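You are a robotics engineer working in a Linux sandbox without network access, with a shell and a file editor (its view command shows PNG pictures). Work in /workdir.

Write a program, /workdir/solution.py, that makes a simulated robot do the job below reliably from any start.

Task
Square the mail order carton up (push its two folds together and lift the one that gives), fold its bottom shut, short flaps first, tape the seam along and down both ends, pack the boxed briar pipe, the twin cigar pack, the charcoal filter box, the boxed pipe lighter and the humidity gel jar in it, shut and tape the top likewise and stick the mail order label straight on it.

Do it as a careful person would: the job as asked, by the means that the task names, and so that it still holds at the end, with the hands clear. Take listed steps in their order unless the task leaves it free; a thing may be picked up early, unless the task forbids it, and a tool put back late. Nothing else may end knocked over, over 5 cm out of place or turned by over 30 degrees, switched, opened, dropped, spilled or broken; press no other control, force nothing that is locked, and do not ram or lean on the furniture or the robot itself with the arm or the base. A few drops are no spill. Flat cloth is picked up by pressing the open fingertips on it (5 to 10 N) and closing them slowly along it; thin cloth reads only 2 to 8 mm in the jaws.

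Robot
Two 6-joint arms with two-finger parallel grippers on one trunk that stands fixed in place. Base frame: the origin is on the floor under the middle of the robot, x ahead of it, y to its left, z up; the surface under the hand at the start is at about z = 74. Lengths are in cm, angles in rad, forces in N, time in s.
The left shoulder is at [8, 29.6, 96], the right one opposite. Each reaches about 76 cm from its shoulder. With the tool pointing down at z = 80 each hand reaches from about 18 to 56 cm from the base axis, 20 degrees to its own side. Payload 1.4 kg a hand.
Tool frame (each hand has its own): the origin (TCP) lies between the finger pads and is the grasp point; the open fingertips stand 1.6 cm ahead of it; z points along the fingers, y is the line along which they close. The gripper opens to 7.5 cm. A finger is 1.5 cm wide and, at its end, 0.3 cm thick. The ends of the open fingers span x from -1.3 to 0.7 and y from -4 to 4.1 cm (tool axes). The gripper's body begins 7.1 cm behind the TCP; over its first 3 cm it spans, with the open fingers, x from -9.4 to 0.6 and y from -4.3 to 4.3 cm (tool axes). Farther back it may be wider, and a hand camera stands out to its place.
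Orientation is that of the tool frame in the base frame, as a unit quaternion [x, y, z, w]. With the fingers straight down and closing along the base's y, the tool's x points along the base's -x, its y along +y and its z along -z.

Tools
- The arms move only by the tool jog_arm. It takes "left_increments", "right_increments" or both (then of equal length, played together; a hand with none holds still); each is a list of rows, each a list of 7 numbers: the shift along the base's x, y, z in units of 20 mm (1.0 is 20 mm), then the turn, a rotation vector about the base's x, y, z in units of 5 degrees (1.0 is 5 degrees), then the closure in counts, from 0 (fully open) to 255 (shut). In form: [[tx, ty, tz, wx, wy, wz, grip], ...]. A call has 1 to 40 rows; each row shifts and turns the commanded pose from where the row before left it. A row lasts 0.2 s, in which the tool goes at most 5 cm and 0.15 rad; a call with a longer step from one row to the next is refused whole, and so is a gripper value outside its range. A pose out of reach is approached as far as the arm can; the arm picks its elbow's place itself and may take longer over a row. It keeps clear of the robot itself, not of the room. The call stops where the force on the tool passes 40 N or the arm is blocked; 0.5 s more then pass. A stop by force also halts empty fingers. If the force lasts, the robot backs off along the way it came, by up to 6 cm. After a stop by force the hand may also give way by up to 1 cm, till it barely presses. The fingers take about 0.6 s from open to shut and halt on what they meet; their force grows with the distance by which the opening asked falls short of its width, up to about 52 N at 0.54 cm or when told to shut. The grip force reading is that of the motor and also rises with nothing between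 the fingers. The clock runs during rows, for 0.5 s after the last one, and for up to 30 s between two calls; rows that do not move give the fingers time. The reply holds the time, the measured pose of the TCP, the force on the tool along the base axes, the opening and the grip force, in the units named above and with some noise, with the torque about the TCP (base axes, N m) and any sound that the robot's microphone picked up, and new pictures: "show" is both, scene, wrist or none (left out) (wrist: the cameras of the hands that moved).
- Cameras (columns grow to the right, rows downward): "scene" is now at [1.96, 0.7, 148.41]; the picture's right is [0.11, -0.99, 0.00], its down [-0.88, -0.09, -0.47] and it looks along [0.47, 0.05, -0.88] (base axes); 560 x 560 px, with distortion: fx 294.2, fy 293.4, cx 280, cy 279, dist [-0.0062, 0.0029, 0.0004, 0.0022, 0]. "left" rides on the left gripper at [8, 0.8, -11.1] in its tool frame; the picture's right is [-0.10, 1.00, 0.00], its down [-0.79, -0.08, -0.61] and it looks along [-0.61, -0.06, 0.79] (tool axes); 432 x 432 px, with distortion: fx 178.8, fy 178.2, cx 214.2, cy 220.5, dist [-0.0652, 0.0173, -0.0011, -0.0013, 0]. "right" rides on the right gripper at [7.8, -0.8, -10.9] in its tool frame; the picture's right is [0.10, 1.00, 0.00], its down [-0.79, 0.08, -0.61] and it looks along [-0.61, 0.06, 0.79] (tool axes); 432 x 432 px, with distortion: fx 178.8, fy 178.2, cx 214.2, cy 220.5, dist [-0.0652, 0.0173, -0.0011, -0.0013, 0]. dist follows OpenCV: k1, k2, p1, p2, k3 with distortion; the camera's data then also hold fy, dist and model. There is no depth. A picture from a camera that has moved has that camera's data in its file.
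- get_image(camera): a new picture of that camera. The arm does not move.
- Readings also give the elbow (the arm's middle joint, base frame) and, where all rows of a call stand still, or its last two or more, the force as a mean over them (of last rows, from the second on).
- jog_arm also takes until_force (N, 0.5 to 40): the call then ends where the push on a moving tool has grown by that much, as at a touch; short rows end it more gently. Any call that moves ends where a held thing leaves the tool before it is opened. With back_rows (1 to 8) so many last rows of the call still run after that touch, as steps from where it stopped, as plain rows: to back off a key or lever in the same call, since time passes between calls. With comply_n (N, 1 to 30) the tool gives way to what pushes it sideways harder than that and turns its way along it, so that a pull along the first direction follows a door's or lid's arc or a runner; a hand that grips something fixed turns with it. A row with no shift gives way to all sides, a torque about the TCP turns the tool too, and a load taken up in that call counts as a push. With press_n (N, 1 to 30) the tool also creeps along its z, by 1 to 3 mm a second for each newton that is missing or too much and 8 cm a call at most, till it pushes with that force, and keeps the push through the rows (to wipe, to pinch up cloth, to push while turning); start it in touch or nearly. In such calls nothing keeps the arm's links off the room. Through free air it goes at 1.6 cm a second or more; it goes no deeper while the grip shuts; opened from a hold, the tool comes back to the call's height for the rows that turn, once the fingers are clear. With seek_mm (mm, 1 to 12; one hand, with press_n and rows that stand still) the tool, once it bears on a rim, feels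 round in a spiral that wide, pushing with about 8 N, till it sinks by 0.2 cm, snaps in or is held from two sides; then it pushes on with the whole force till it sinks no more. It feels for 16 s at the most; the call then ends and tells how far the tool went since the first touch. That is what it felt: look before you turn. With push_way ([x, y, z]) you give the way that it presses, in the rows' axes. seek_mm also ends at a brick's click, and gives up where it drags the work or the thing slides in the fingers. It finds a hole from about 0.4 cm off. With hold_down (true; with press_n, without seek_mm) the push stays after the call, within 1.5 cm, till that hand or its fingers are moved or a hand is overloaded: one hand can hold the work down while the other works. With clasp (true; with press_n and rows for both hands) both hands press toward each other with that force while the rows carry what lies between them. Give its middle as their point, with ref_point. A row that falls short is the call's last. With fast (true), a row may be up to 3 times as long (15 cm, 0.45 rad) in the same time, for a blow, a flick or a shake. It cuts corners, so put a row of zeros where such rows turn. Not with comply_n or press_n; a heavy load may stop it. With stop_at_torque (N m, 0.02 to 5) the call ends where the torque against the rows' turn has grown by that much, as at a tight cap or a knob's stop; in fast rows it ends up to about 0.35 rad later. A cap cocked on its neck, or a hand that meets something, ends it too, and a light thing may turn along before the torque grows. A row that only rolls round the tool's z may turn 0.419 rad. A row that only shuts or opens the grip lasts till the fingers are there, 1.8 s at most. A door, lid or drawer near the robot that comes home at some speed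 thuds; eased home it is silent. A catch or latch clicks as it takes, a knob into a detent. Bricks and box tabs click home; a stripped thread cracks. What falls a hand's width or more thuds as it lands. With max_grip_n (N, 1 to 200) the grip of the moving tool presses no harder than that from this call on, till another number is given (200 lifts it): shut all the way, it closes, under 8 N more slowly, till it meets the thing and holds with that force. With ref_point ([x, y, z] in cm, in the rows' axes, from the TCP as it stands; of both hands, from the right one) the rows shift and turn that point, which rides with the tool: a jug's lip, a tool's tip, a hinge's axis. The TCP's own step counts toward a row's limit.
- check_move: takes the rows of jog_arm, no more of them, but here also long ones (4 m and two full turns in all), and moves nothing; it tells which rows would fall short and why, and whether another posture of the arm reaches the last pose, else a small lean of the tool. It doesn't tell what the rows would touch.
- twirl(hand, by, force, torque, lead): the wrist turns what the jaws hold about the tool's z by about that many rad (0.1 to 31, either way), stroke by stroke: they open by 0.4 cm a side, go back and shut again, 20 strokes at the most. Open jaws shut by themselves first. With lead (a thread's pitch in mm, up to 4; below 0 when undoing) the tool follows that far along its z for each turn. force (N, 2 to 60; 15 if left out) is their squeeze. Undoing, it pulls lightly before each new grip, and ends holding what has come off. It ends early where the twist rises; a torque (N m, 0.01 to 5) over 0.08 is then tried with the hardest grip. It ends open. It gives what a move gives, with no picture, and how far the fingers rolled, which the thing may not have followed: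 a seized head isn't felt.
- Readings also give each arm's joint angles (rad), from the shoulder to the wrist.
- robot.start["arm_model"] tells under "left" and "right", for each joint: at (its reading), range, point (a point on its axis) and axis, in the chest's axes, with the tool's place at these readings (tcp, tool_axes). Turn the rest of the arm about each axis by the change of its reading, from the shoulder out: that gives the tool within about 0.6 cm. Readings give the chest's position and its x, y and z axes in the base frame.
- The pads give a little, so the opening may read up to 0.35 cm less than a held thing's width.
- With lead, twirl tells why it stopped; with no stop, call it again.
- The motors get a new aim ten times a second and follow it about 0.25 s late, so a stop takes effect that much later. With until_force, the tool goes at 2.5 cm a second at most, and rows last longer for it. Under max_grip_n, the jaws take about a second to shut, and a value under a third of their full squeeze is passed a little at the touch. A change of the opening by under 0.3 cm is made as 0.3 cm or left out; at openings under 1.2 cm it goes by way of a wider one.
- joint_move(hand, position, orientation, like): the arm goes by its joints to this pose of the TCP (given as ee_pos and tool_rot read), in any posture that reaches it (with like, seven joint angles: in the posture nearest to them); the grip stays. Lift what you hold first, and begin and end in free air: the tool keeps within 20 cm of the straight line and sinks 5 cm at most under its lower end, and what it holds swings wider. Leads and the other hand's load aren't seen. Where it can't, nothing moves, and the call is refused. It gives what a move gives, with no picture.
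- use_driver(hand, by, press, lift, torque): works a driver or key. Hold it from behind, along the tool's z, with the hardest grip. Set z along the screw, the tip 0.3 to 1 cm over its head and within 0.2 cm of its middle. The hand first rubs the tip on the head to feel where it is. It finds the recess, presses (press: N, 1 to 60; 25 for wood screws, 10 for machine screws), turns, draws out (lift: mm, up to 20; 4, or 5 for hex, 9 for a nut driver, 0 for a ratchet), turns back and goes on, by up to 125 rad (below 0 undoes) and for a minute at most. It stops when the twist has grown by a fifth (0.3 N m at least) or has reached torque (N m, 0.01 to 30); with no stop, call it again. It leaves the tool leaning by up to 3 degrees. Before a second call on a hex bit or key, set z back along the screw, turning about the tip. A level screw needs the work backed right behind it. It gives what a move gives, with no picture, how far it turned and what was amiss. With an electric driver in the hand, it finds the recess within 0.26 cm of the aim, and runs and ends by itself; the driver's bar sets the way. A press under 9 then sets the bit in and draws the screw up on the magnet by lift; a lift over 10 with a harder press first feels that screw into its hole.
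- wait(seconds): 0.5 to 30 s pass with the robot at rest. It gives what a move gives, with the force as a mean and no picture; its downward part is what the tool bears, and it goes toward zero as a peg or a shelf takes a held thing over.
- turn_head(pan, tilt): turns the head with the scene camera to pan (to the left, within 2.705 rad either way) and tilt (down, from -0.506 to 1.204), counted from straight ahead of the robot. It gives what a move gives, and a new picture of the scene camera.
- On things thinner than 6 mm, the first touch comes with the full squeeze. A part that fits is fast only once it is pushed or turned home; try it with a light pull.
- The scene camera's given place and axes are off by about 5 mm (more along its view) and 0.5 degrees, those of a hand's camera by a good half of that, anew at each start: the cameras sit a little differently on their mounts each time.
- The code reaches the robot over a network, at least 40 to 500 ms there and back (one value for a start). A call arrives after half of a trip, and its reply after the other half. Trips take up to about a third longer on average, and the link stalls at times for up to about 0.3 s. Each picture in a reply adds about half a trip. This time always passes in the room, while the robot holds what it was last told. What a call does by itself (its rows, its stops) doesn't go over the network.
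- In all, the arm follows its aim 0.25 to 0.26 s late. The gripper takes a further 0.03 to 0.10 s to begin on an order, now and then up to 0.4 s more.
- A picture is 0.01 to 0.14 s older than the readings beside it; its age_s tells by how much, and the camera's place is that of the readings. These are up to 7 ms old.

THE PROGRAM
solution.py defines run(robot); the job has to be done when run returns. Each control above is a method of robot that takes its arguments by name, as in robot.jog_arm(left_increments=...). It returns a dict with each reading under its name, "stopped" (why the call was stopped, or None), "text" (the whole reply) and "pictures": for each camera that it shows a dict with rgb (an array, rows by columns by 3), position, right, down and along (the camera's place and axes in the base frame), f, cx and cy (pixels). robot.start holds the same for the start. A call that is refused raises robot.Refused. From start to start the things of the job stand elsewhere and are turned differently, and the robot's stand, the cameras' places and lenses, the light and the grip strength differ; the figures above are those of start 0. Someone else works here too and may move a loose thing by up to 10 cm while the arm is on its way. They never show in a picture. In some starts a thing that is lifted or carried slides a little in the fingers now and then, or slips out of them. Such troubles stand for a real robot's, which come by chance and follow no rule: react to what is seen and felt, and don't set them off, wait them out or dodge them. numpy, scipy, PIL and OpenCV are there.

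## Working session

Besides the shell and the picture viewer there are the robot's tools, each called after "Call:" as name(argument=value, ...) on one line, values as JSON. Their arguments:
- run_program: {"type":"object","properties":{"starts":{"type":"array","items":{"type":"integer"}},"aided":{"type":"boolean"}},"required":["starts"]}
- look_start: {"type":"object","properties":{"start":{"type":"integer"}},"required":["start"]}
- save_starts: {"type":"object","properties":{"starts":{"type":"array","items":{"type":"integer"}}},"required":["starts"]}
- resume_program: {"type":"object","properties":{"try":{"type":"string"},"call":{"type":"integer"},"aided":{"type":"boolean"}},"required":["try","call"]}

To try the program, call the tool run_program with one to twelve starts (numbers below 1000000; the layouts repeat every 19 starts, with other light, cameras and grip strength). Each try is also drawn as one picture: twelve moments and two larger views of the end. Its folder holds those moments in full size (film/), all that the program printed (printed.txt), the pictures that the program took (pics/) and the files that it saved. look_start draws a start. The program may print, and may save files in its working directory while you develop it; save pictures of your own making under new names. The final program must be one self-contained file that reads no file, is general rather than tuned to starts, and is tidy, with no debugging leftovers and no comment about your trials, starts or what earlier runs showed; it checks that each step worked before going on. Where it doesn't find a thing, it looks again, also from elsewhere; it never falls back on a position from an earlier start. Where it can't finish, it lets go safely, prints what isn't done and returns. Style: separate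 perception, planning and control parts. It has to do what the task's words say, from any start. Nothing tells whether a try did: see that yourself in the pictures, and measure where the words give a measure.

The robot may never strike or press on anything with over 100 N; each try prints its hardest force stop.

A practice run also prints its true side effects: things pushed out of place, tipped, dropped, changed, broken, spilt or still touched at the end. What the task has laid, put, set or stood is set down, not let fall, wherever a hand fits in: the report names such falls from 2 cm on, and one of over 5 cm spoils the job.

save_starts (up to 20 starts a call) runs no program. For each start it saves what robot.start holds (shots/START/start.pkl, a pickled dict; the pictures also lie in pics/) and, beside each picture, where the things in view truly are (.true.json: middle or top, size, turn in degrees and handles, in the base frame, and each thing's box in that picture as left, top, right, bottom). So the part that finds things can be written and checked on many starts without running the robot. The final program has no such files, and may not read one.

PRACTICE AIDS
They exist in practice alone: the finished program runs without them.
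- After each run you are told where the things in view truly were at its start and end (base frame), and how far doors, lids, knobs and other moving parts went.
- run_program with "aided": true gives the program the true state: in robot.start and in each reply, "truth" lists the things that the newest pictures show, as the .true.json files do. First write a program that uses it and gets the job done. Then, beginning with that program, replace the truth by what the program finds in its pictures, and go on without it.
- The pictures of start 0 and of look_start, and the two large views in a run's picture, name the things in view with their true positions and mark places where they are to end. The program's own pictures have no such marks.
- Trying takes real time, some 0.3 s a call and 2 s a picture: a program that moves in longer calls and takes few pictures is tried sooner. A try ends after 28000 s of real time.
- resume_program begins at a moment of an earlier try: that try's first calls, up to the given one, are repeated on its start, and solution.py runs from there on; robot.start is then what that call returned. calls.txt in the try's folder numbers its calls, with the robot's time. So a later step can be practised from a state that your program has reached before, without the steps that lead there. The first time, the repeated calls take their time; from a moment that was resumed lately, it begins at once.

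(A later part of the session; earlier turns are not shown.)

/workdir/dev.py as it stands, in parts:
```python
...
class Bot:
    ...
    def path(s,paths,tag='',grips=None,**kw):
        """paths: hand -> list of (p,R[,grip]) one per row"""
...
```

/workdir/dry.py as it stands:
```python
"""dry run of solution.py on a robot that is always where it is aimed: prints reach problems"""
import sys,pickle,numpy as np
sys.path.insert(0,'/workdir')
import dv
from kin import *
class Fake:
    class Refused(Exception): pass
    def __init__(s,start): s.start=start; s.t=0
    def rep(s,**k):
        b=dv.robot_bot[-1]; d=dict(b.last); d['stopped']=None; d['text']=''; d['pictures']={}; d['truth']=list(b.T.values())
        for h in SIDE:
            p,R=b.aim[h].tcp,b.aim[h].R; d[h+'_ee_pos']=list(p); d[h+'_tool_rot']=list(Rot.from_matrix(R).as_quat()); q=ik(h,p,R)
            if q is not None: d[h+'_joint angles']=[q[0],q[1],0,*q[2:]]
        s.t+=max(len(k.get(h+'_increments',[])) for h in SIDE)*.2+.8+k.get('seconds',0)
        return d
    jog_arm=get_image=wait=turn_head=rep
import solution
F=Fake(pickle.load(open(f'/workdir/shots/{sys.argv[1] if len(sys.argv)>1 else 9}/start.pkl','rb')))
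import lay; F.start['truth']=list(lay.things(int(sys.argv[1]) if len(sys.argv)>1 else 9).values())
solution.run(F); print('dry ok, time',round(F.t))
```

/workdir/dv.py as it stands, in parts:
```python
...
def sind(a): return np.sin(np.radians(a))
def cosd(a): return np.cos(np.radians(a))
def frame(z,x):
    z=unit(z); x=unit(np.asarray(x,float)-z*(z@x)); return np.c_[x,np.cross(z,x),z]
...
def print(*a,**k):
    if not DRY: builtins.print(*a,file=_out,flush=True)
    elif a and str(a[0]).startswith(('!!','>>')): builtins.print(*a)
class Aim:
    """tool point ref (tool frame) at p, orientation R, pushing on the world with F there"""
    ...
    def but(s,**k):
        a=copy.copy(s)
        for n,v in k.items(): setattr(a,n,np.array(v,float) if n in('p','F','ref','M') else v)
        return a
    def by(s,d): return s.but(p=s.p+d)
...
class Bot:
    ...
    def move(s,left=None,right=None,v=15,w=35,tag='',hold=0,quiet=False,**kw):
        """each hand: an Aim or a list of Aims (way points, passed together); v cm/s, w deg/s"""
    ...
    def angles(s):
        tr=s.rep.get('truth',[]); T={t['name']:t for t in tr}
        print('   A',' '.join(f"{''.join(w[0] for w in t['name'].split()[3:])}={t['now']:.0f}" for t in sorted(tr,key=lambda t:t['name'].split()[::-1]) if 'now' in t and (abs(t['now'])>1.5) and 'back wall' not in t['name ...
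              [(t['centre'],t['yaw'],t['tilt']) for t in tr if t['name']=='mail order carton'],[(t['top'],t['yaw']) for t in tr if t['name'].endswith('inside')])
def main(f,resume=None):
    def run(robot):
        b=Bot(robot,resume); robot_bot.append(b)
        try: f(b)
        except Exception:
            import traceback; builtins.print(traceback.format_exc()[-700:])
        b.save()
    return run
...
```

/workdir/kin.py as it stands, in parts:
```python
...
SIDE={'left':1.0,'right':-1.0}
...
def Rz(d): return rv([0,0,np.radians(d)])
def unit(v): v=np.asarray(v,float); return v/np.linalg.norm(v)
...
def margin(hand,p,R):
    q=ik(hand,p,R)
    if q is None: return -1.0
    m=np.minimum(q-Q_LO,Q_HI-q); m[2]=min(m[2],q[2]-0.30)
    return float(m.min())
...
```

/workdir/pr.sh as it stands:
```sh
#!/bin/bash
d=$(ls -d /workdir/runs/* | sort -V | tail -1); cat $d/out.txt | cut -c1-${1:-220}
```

View /workdir/v/a.png

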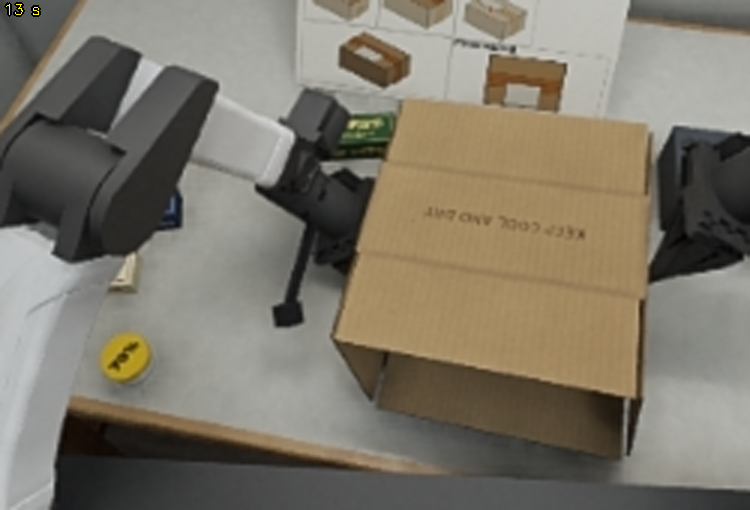

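```bash
cd /workdir
cat > solution.py <<'E'
import sys; sys.path.insert(0,'/workdir')
from dv import *
def f(b):
    c=np.array([37,3.4,74]); F=Rz(-8); u=F@-Y; v=F@X
    L,R=b.aim['left'],b.aim['right']
    def st(th,P,s=0,r=15.8):
        l=c+(s-12.5)*u; rr=c+(s+12.5)*u+r*(cosd(th)*u+sind(th)*Z)+.5*Z+.3*(sind(th)*u-cosd(th)*Z); d=unit(rr-l)
        return L.but(p=l,F=P*d-(P*d[2]+1.5)*Z),R.but(p=rr,F=-P*d)
    for seg in ([(20,16),(30,8),(40,6),(50,5),(60,5)],[(70,4),(80,4),(90,3),(100,3),(108,3)]):
        S=[st(*a) for a in seg]; b.move([a[0] for a in S],[a[1] for a in S],v=8,tag=f'th{seg[-1][0]}'); b.angles()
    L=b.aim['left'].but(F=O3); top=c-6*u+17.3*Z
    b.move([L.by(-3*u+3*Z),L.by(-10*u+10*Z),L.by(-10*u+22*Z),L.but(p=top+4*Z)],v=25,tag='over'); b.angles()
    b.move(L.but(p=top,F=-4*Z),v=5,tag='ontop',show='scene'); b.angles()
    R=b.aim['right'].but(F=O3)
    b.move(right=[R.by(8*u+4*Z),R.by(20*u+8*Z)],tag='leave',show='scene'); b.angles()
run=main(f,(18,8))
E
python3 dry.py
```

```text
!! margin over left 7 13 -0.07 [40.3 26.8 97.1] [-0.19, 0.66, 1.19, 1.61, 0.84, -0.45]
dry ok, time 14
```

Call:
resume_program(try="runs/018_start9", call=8, aided=true)

```text
start 9: the program ran to its end; ended at 32 s after 5 calls; force stops 0; side effects: wc carton left is still touched; picture: runs/020_start9/film.png
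truly, at the start (base frame, cm): mail order carton middle [37.0, 3.4, 74.2], turned -98.0 degrees; boxed briar pipe middle [58.5, 10.2, 75.9], turned -84.0 degrees; mail order carton inside top [32.6, 4.0, 82.8], turned -98.0 degrees; twin cigar pack middle [38.0, 39.1, 75.3], turned -84.0 degrees; charcoal filter box middle [46.7, 32.5, 75.7], turned 101.0 degrees; boxed pipe lighter middle [58.4, 27.5, 75.4], turned 21.0 degrees; humidity gel jar middle [27.9, 29.9, 75.9], turned -30.0 degrees; mail order label middle [48.9, -35.1, 81.5], turned -98.0 degrees; red tape gun middle [32.0, -47.0, 76.9], turned 2.0 degrees; label feeder middle [51.5, -35.4, 77.7], turned -98.0 degrees; mail order carton right wall middle [34.2, -17.4, 74.5], turned to 2.0 degrees (shut 90.0, open 0.0); mail order carton right bottom flap middle [25.2, -16.2, 74.5], turned to -0.0 degrees (shut 90.0, open 0.0); mail order carton back wall middle [34.7, -13.4, 75.2], turned to 178.0 degrees (shut 90.0, open 0.0); mail order carton back bottom flap middle [25.4, -12.1, 75.2], turned to 0.0 degrees (shut 90.0, open 0.0); mail order carton back top flap middle [44.0, -14.7, 75.2], turned to 0.0 degrees (shut 90.0, open 0.0)
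truly, at the end (base frame, cm): mail order carton middle [36.7, 1.3, 82.6], turned -99.0 degrees; boxed briar pipe middle [58.5, 10.2, 75.9], turned -84.0 degrees; mail order carton inside top [31.4, -3.7, 89.0], turned -99.0 degrees; twin cigar pack middle [38.0, 39.1, 75.3], turned -84.0 degrees; charcoal filter box middle [46.7, 32.5, 75.7], turned 101.0 degrees; boxed pipe lighter middle [58.4, 27.5, 75.4], turned 21.0 degrees; humidity gel jar middle [27.9, 29.9, 75.9], turned -30.0 degrees; mail order label middle [48.9, -35.1, 81.5], turned -98.0 degrees; mail order carton left wall middle [36.8, 2.1, 92.0], turned to 47.2 degrees (shut 90.0, open 0.0); mail order carton left bottom flap middle [27.9, 3.5, 92.0], turned to -0.0 degrees (shut 90.0, open 0.0); mail order carton left top flap middle [45.7, 0.6, 92.0], turned to -0.0 degrees (shut 90.0, open 0.0); mail order carton back wall middle [34.0, -15.6, 84.4], turned to 132.8 degrees (shut 90.0, open 0.0); mail order carton front bottom flap middle [27.4, 2.8, 82.6], turned to 0.0 degrees (shut 90.0, open 0.0); mail order carton front top flap middle [46.0, -0.2, 82.6], turned to 0.1 degrees (shut 90.0, open 0.0); mail order carton back top flap middle [43.3, -17.1, 84.4], turned to 0.0 degrees (shut 90.0, open 0.0); mail order carton back bottom flap middle [24.7, -14.1, 84.4], turned to 0.0 degrees (shut 90.0, open 0.0)
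truly, parts that move: mail order carton right wall turns from 90 (shut) to 0 (open) degrees: 2 at the start, 2 to 135 on the way, 47.2 at the end; mail order carton right bottom flap turns from 90 (shut) to 0 (open) degrees: -0 at the start, -0 to -0 on the way, -0 at the end; mail order carton back wall turns from 90 (shut) to 0 (open) degrees: 178 at the start, 45 to 178 on the way, 132.8 at the end; mail order carton back bottom flap turns from 90 (shut) to 0 (open) degrees: 0 at the start, 0 to 0 on the way, 0 at the end; mail order carton back top flap turns from 90 (shut) to 0 (open) degrees: 0 at the start, 0 to 0 on the way, 0 at the end; mail order carton left wall turns from 90 (shut) to 0 (open) degrees: 2 at the start, 2 to 135 on the way, 47.2 at the end; mail order carton left top flap turns from 90 (shut) to 0 (open) degrees: 0 at the start, 0 to 0 on the way, -0 at the end; mail order carton left bottom flap turns from 90 (shut) to 0 (open) degrees: 0 at the start, 0 to 0 on the way, -0 at the end
```

```bash
cd /workdir; ./pr.sh 170; python3 mont.py last scene 3 1.6 120,170,460,430 -2:
```

```text
#9 th60     t=20 l [38.8 16.  73.9] err [ 0.1  0.2 -0.1] r [ 0. -0. -0.] push [-1. -5. -2.] w 0.0 
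#9 th60     t=20 r [ 33.6 -17.4  87.4] err [-0.6 -0.3 -0.7] r [-1.  1.  0.] push [1. 4. 0.] w 0.0 
   A lw=56 rw=56 [([37.1, 4.0, 74.2], -99.0, 0)] [([32.7, 4.7, 82.9], -99.0)]
#10 th108    t=23 l [38.8 16.1 73.9] err [ 0.1  0.3 -0.1] r [ 0. -0. -0.] push [-0. -3. -2.] w 0.0 
#10 th108    t=23 r [35.3 -4.7 89.2] err [-0.6 -0.3 -0.4] r [-1.  1.  0.] push [ 1.  2. -1.] w 0.0 
   A lw=105 rw=105 [([37.4, 3.9, 74.8], -98.0, 2)] [([32.9, 4.7, 83.4], -98.0)]
!! margin over left 7 13 -0.07 [40.3 26.8 97.1] [-0.19, 0.66, 1.19, 1.61, 0.84, -0.45]
STOP over left hand out of reach, approached as far as the arm can: row 8 (row 8: joint 4 at its end (1 is at the shoulder); short by 1.7 cm and 0.0 rad)
#11 over     t=26 l [40.3 26.  93.3] err [0. 0. 0.] r [0. 0. 0.] push [0. 0. 0.] w 0.0 left hand out of reach, approached as far as the a
   A lw=83 rw=83 [([39.1, 16.1, 86.1], -99.0, 37)] [([34.0, 11.6, 93.1], -99.0)]
!! margin ontop left 0 17 0.06 [40.3 26.2 94.2] [-0.17, 0.66, 1.3, 1.48, 0.85, -0.43]
#12 ontop    t=30 l [38.6 11.8 90.5] err [ 0.7  2.5 -0.8] r [ 6. -1.  2.] push [-1. -8. -6.] w 0.0 
   A lw=135 rw=135 [([37.2, 3.0, 82.5], -100.0, 42)] []
#13 leave    t=32 r [ 32.8 -24.2  97.4] err [-0.3  0.  -0.2] r [-1.  1. -0.] push [ 0. -0.  1.] w 0.0 
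   A lw=47 rw=47 [([36.7, 1.3, 82.6], -99.0, 42)] [([31.4, -3.7, 89.0], -99.0)]
(416, 1088, 3)
```

View /workdir/v/a.png

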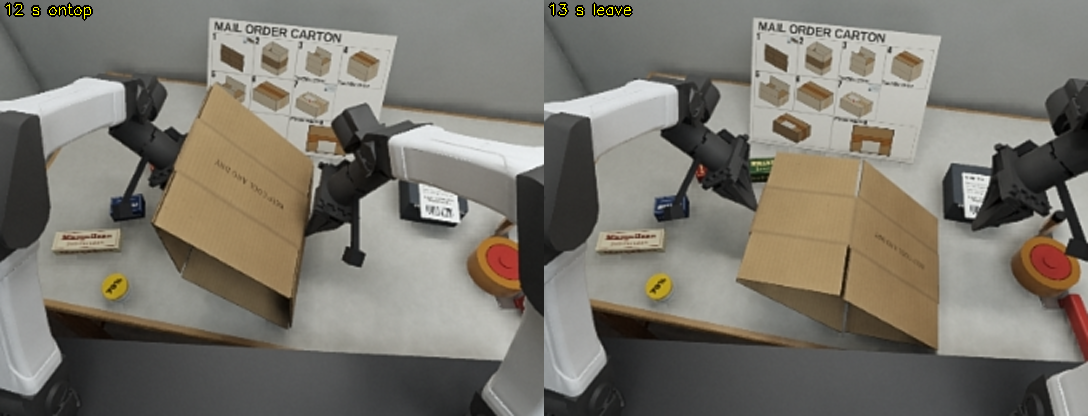

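```bash
cd /workdir
cat > /tmp/s.py <<'E'
import sys; sys.path.insert(0,'/workdir')
from dv import *
import builtins
def clasp(h,c,beta,psi,sg,yaw=0):
    F=Rz(yaw); n=F@(-SIDE[h]*Y); f=F@(cosd(psi)*X-sind(psi)*Z)
    R=frame(cosd(beta)*n+sind(beta)*f,sg*(-sind(beta)*n+cosd(beta)*f))
    return np.array(c)-12.5*n-R@TIP,R
psis=list(range(-60,151,15)); builtins.print(' '*26,' '.join(f'{p:4d}' for p in psis))
for c in ((36,-5,84),(36,-5,92),(44,-5,84),(44,-5,92),(40,-13,88)):
  for beta in (25,40):
    for sg in (1,-1):
        m=[min(margin(h,*clasp(h,c,beta,p,sg)) for h in SIDE) for p in psis]
        builtins.print(f'{str(c):16s} {beta} {sg:2d}    ',' '.join(f'{x:4.1f}' if x>0 else '   .' for x in m))
E
python3 /tmp/s.py
```

```text
                            -60  -45  -30  -15    0   15   30   45   60   75   90  105  120  135  150
(36, -5, 84)     25  1        .    .    .    .    .    .    .  0.2  0.3  0.3  0.3  0.3  0.2    .    .
(36, -5, 84)     25 -1        .    .    .    .    .    .  0.1  0.3  0.2  0.2  0.2  0.2  0.2  0.1    .
(36, -5, 84)     40  1        .    .    .    .    .    .    .  0.2  0.4  0.6  0.6  0.5  0.2    .    .
(36, -5, 84)     40 -1        .    .    .    .    .    .  0.1  0.3  0.2  0.2  0.2  0.2  0.2  0.1    .
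(36, -5, 92)     25  1        .    .    .    .    .    .  0.2  0.3  0.3  0.3  0.3  0.2    .    .    .
(36, -5, 92)     25 -1        .    .    .    .    .  0.1  0.2  0.3  0.2  0.2  0.2  0.2  0.1    .    .
(36, -5, 92)     40  1        .    .    .    .    .    .  0.1  0.3  0.6  0.6  0.6  0.3    .    .    .
(36, -5, 92)     40 -1        .    .    .    .    .  0.1  0.3  0.3  0.2  0.2  0.2  0.2  0.1    .    .
(44, -5, 84)     25  1        .    .    .    .    .    .  0.2  0.4  0.3  0.3  0.4  0.3    .    .    .
(44, -5, 84)     25 -1        .    .    .    .    .  0.1  0.3  0.3  0.3  0.3  0.2  0.2  0.1    .    .
(44, -5, 84)     40  1        .    .    .    .    .    .  0.3  0.5  0.5  0.5  0.5  0.4    .    .    .
(44, -5, 84)     40 -1        .    .    .    .    .    .  0.4  0.3  0.3  0.3  0.3  0.3  0.1    .    .
(44, -5, 92)     25  1        .    .    .    .    .  0.2  0.3  0.4  0.3  0.3  0.4  0.1    .    .    .
(44, -5, 92)     25 -1        .    .    .    .  0.0  0.2  0.3  0.3  0.3  0.3  0.2  0.2    .    .    .
(44, -5, 92)     40  1        .    .    .    .    .  0.2  0.4  0.5  0.5  0.5  0.5  0.1    .    .    .
(44, -5, 92)     40 -1        .    .    .    .    .  0.3  0.4  0.3  0.3  0.3  0.3  0.2    .    .    .
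(40, -13, 88)    25  1        .    .    .    .    .    .    .    .    .    .    .    .    .    .    .
(40, -13, 88)    25 -1        .    .    .    .    .  0.1  0.2  0.1    .    .    .    .    .    .    .
(40, -13, 88)    40  1        .    .    .    .    .  0.0  0.1  0.1  0.1  0.1  0.2  0.1    .    .    .
(40, -13, 88)    40 -1        .    .    .    .    .  0.0  0.2  0.1  0.0    .    .    .    .    .    .
```

```bash
cd /workdir; cat >> dv.py <<'E'
def clasp(h,c,psi,P=0,gap=0,yaw=0,beta=30,g=None):
    F=Rz(yaw); n=F@(-SIDE[h]*Y); f=F@(cosd(psi)*X-sind(psi)*Z)
    return Aim(np.array(c)-(12.7+gap)*n,frame(cosd(beta)*n+sind(beta)*f,-sind(beta)*n+cosd(beta)*f),P*n,g)
E
cat > solution.py <<'E'
import sys; sys.path.insert(0,'/workdir')
from dv import *
def f(b):
    c=np.array([37.2,3.9,74]); F=Rz(-8); u=F@-Y; v=F@X
    L,R=b.aim['left'],b.aim['right']
    def rr(th,r): return c+12.8*u+r*(cosd(th)*u+sind(th)*Z)+.4*Z
    b.move(right=R.but(p=rr(116,15),F=-2*u),v=5,hold=10,tag='more'); b.angles()
    b.move(right=R.but(p=rr(105,14.5),F=-1*u),v=5,tag='back'); b.angles()
    b.move(L.but(F=O3).by(-9*u+.7*Z),R.but(p=rr(105,12),F=O3),v=4,tag='T1',show='scene'); b.angles()
    C=c+8.5*Z
    b.move([b.aim['left'].by(-2*u+6*Z),clasp('left',C,45,gap=9,yaw=-8,g=0)],tag='T2a'); b.angles()
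    b.move(clasp('left',C-3*u,45,P=2,yaw=-8),v=4,tag='T2b',show='scene'); b.angles()
    b.move(clasp('left',C-3*u,45,P=3,yaw=-8),clasp('right',C-3*u+1.5*Z,45,P=3,yaw=-8),v=4,tag='T3a',show='scene'); b.angles()
    b.move(right=clasp('right',C-3*u,45,P=3,yaw=-8,g=0),v=4,hold=3,tag='T3b'); b.angles()
    b.move(clasp('left',C-3*u,45,P=9,yaw=-8),clasp('right',C-3*u,45,P=9,yaw=-8),v=4,tag='clasp',show='both'); b.angles()
run=main(f,(20,10))
E
python3 dry.py
```

```text
!! margin T2a left 21 22 -0.67 [39.9 26.8 83.1] [-0.36, 0.54, 2.19, 0.7, 0.38, -2.73]
!! margin T2b left 0 9 -0.62 [39.7 26.1 83.1] [-0.34, 0.52, 2.22, 0.64, 0.37, -2.68]
!! margin T3a left 3 19 -0.12 [38.6 20.3 83.2] [-0.15, 0.38, 2.46, 0.08, 0.35, -2.18]
!! margin clasp left 2 4 -0.12 [37.6 19.  83.7] [-0.13, 0.39, 2.47, 0.1, 0.29, -2.18]
dry ok, time 24
```

```bash
cd /workdir && ls && cat dv.py && cat solution.py
```

```text
__pycache__
cam.py
dev.py
dry.py
dv.py
fitgun.py
fitk.py
kin.py
lay.py
mont.py
pics
pr.sh
runs
search1.py
shots
solution.py
start0
v
"""dev control layer: aims with force feed-forward"""
import numpy as np, pickle, os, glob, builtins, copy
from kin import *
np.set_printoptions(precision=1,suppress=True,linewidth=170)
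Z=np.array([0,0,1.]); X=np.array([1.,0,0]); Y=np.array([0,1.,0]); TIP=np.array([0,0,1.6]); O3=np.zeros(3)
def rotvec(R): return Rot.from_matrix(R).as_rotvec()
def sind(a): return np.sin(np.radians(a))
def cosd(a): return np.cos(np.radians(a))
def frame(z,x):
    z=unit(z); x=unit(np.asarray(x,float)-z*(z@x)); return np.c_[x,np.cross(z,x),z]
_out=open('out.txt','w') if '/runs/' in os.getcwd() else None
DRY=_out is None
def print(*a,**k):
    if not DRY: builtins.print(*a,file=_out,flush=True)
    elif a and str(a[0]).startswith(('!!','>>')): builtins.print(*a)
class Aim:
    """tool point ref (tool frame) at p, orientation R, pushing on the world with F there"""
    def __init__(s,p,R,F=O3,g=None,ref=TIP,M=O3): s.p=np.array(p,float); s.R=R; s.F=np.array(F,float); s.g=g; s.ref=np.array(ref,float); s.M=np.array(M,float)
    def but(s,**k):
        a=copy.copy(s)
        for n,v in k.items(): setattr(a,n,np.array(v,float) if n in('p','F','ref','M') else v)
        return a
    def by(s,d): return s.but(p=s.p+d)
    def at(s,ref):
        d=s.R@(np.asarray(ref)-s.ref); return s.but(p=s.p+d,ref=ref,M=s.M-np.cross(d/100,s.F))
    def mix(s,o,k):
        s=s.at(o.ref); return Aim(s.p+(o.p-s.p)*k,rv(rotvec(o.R@s.R.T)*k)@s.R,s.F+(o.F-s.F)*k,o.g if k>0 else s.g,o.ref,s.M+(o.M-s.M)*k)
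    @property
    def tcp(s): return s.p-s.R@s.ref
class Bot:
    def __init__(s,robot,resume=None):
        s.r=robot; s.mem={}; s.load={h:None for h in SIDE}
        if resume:
            L=pickle.load(open(glob.glob(f'/workdir/runs/{resume[0]:03d}_*')[0]+'/log.pkl','rb'))[:resume[1]+1]
            for d in L[:-1]: d.pop('pictures',None)
            s.log=L; s.last=s.rep=L[-1]; s.__dict__.update(copy.deepcopy(L[-1]['state'])); return
        s.last=robot.start; s.log=[]; s.T={}
        s.cmd={h:[s.pos(h),s.rot(h)] for h in SIDE}; s.grip={h:0 for h in SIDE}
        s.aim={h:Aim(s.pos(h),s.rot(h),ref=O3) for h in SIDE}
        s.note(s.last,'start')
    def pos(s,h): return np.array(s.last[h+'_ee_pos'],float)
    def rot(s,h): return Rot.from_quat(s.last[h+'_tool_rot']).as_matrix()
    def tip(s,h,ref=TIP): return s.pos(h)+s.rot(h)@ref
    def q(s,h): return q6(s.last[h+'_joint angles'])
    def state(s): return copy.deepcopy(dict(cmd=s.cmd,grip=s.grip,aim=s.aim,load=s.load,mem=s.mem,T=s.T))
    def note(s,rep,tag):
        if 'left_ee_pos' in rep: s.last=rep
        for t in rep.get('truth',[]): s.T[t['name'].replace('mail order ','').replace('carton ','')]=t
        d={k:v for k,v in s.last.items() if k not in("pictures","truth")}; d.update(rep); d["tag"]=tag; d['state']=s.state(); d['cmd']=d['state']['cmd']
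        s.log.append(d); s.rep=rep; return rep
    def save(s):
        if not DRY: pickle.dump(s.log,open('log.pkl','wb'))
    def push(s,h):
        """force that the hand exerts at its ref point, from the joints' give"""
        q=s.q(h); qc=ik(h,*s.cmd[h])
        if qc is None: return O3
        tau=(q-qc)*KP; c=s.tip(h,s.aim[h].ref)
        if s.load[h]: tau=tau-torques(h,q,[(s.tip(h,s.load[h][1]),-s.load[h][0]*Z)])
        J=np.array([torques(h,q,[(c,e)]) for e in np.eye(3)]).T; W=1/np.array([.6,.8,.8,.15,.12,.1])
        return -np.linalg.lstsq(J*W[:,None],tau*W,rcond=None)[0]
    def show(s,h,tag=''):
        a=s.aim[h]; p=s.tip(h,a.ref)
        print(f"#{len(s.log)-1} {tag:8s} t={s.last['clock']:.0f} {h[0]}",p,'err',p-a.p,'r',np.degrees(rotvec(s.rot(h)@a.R.T)).round(),'push',s.push(h).round(),'w',s.last[h+'_grip_width'],(s.last['stopped'] or '')[:50])
    def command(s,h,a):
        q=ik(h,a.tcp,a.R)
        if q is None: return a.tcp,a.R
        loads=[(a.p,-a.F)]
        if s.load[h]: loads.append((a.tcp+a.R@s.load[h][1],-s.load[h][0]*Z))
        A=fk(h,q,True)[3]
        return fk(h,q-(torques(h,q,loads)-A@a.M)/KP)
    def move(s,left=None,right=None,v=15,w=35,tag='',hold=0,quiet=False,**kw):
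        """each hand: an Aim or a list of Aims (way points, passed together); v cm/s, w deg/s"""
        ways={h:(a if isinstance(a,list) else [a]) for h,a in(('left',left),('right',right)) if a is not None}
        n=max(map(len,ways.values())); rows={h:[] for h in ways}; cur=dict(s.aim); g=dict(s.grip)
        for k in range(n):
            nxt={h:wy[min(k,len(wy)-1)] for h,wy in ways.items()}; m=1
            for h,a in nxt.items():
                c0,c1=s.command(h,cur[h]),s.command(h,a)
                m=max(m,np.linalg.norm(cur[h].at(a.ref).p-a.p)/(v*.2),np.degrees(np.linalg.norm(rotvec(a.R@cur[h].R.T)))/(w*.2),np.linalg.norm(c1[0]-c0[0])/min(4,v*.2),np.linalg.norm(rotvec(c1[1]@c0[1].T))/.12)
            m=int(np.ceil(m-1e-6))
            for h,a in nxt.items():
                if a.g is not None: g[h]=a.g
                rows[h]+=[cur[h].mix(a,(j+1)/m).but(g=g[h]) for j in range(m)]; cur[h]=a
        for h in rows: rows[h]+=[rows[h][-1]]*hold
        cmds={h:[s.command(h,a) for a in r] for h,r in rows.items()}
        for h,c in cmds.items():
            m=[min(margin(h,*x),margin(h,a.tcp,a.R)) for x,a in zip(c,rows[h])]; k=int(np.argmin(m))
            if m[k]<0.06:
                q=ik(h,*c[k]); print('!! margin',tag,h,k,len(c),round(m[k],2),c[k][0],None if q is None else list(map(float,q.round(2))))
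        N=len(next(iter(rows.values())))
        for k in range(0,N,40):
            a={}
            for h in rows:
                p,R=s.cmd[h]; out=[]
                for (p1,R1),am in zip(cmds[h][k:k+40],rows[h][k:k+40]):
                    out.append([float(x) for x in(*((p1-p)/2),*(np.degrees(rotvec(R1@R.T))/5),am.g)]); p,R=p1,R1
                    if DRY and (np.linalg.norm(out[-1][:3])>2.5 or np.linalg.norm(out[-1][3:6])>1.71): print('!! long row',tag,h,np.array(out[-1]))
                s.cmd[h]=[p,R]; s.aim[h]=am.but(g=None); s.grip[h]=am.g; a[h+'_increments']=out
            kk=dict(kw)
            if k+40<N: kk.pop('show',None)
            rep=s.r.jog_arm(**a,**kk)
            far=[l for l in rep['text'].split('\n') if 'out of reach' in l]
            if far and not rep['stopped']: rep['stopped']=far[0]
            if rep['stopped']:
                print('STOP',tag,rep['stopped'][:150]); s.last=rep
                for h in rows: s.cmd[h]=[s.pos(h),s.rot(h)]; s.aim[h]=Aim(s.pos(h),s.rot(h),ref=O3).at(s.aim[h].ref)
            s.note(rep,tag)
            if rep['stopped']: break
        if not quiet:
            for h in rows: s.show(h,tag)
        return rep
    def pic(s,cam,tag=''): return s.note(s.r.get_image(camera=cam),tag)
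    def wait(s,t): return s.note(s.r.wait(seconds=t),'wait')
    def angles(s):
        tr=s.rep.get('truth',[]); T={t['name']:t for t in tr}
        print('   A',' '.join(f"{''.join(w[0] for w in t['name'].split()[3:])}={t['now']:.0f}" for t in sorted(tr,key=lambda t:t['name'].split()[::-1]) if 'now' in t and (abs(t['now'])>1.5) and 'back wall' not in t['name']),
              [(t['centre'],t['yaw'],t['tilt']) for t in tr if t['name']=='mail order carton'],[(t['top'],t['yaw']) for t in tr if t['name'].endswith('inside')])
def main(f,resume=None):
    def run(robot):
        b=Bot(robot,resume); robot_bot.append(b)
        try: f(b)
        except Exception:
            import traceback; builtins.print(traceback.format_exc()[-700:])
        b.save()
    return run
robot_bot=[]
def clasp(h,c,psi,P=0,gap=0,yaw=0,beta=30,g=None):
    F=Rz(yaw); n=F@(-SIDE[h]*Y); f=F@(cosd(psi)*X-sind(psi)*Z)
    return Aim(np.array(c)-(12.7+gap)*n,frame(cosd(beta)*n+sind(beta)*f,-sind(beta)*n+cosd(beta)*f),P*n,g)
import sys; sys.path.insert(0,'/workdir')
from dv import *
def f(b):
    c=np.array([37.2,3.9,74]); F=Rz(-8); u=F@-Y; v=F@X
    L,R=b.aim['left'],b.aim['right']
    def rr(th,r): return c+12.8*u+r*(cosd(th)*u+sind(th)*Z)+.4*Z
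    b.move(right=R.but(p=rr(116,15),F=-2*u),v=5,hold=10,tag='more'); b.angles()
    b.move(right=R.but(p=rr(105,14.5),F=-1*u),v=5,tag='back'); b.angles()
    b.move(L.but(F=O3).by(-9*u+.7*Z),R.but(p=rr(105,12),F=O3),v=4,tag='T1',show='scene'); b.angles()
    C=c+8.5*Z
    b.move([b.aim['left'].by(-2*u+6*Z),clasp('left',C,45,gap=9,yaw=-8,g=0)],tag='T2a'); b.angles()
    b.move(clasp('left',C-3*u,45,P=2,yaw=-8),v=4,tag='T2b',show='scene'); b.angles()
    b.move(clasp('left',C-3*u,45,P=3,yaw=-8),clasp('right',C-3*u+1.5*Z,45,P=3,yaw=-8),v=4,tag='T3a',show='scene'); b.angles()
    b.move(right=clasp('right',C-3*u,45,P=3,yaw=-8,g=0),v=4,hold=3,tag='T3b'); b.angles()
    b.move(clasp('left',C-3*u,45,P=9,yaw=-8),clasp('right',C-3*u,45,P=9,yaw=-8),v=4,tag='clasp',show='both'); b.angles()
run=main(f,(20,10))
```

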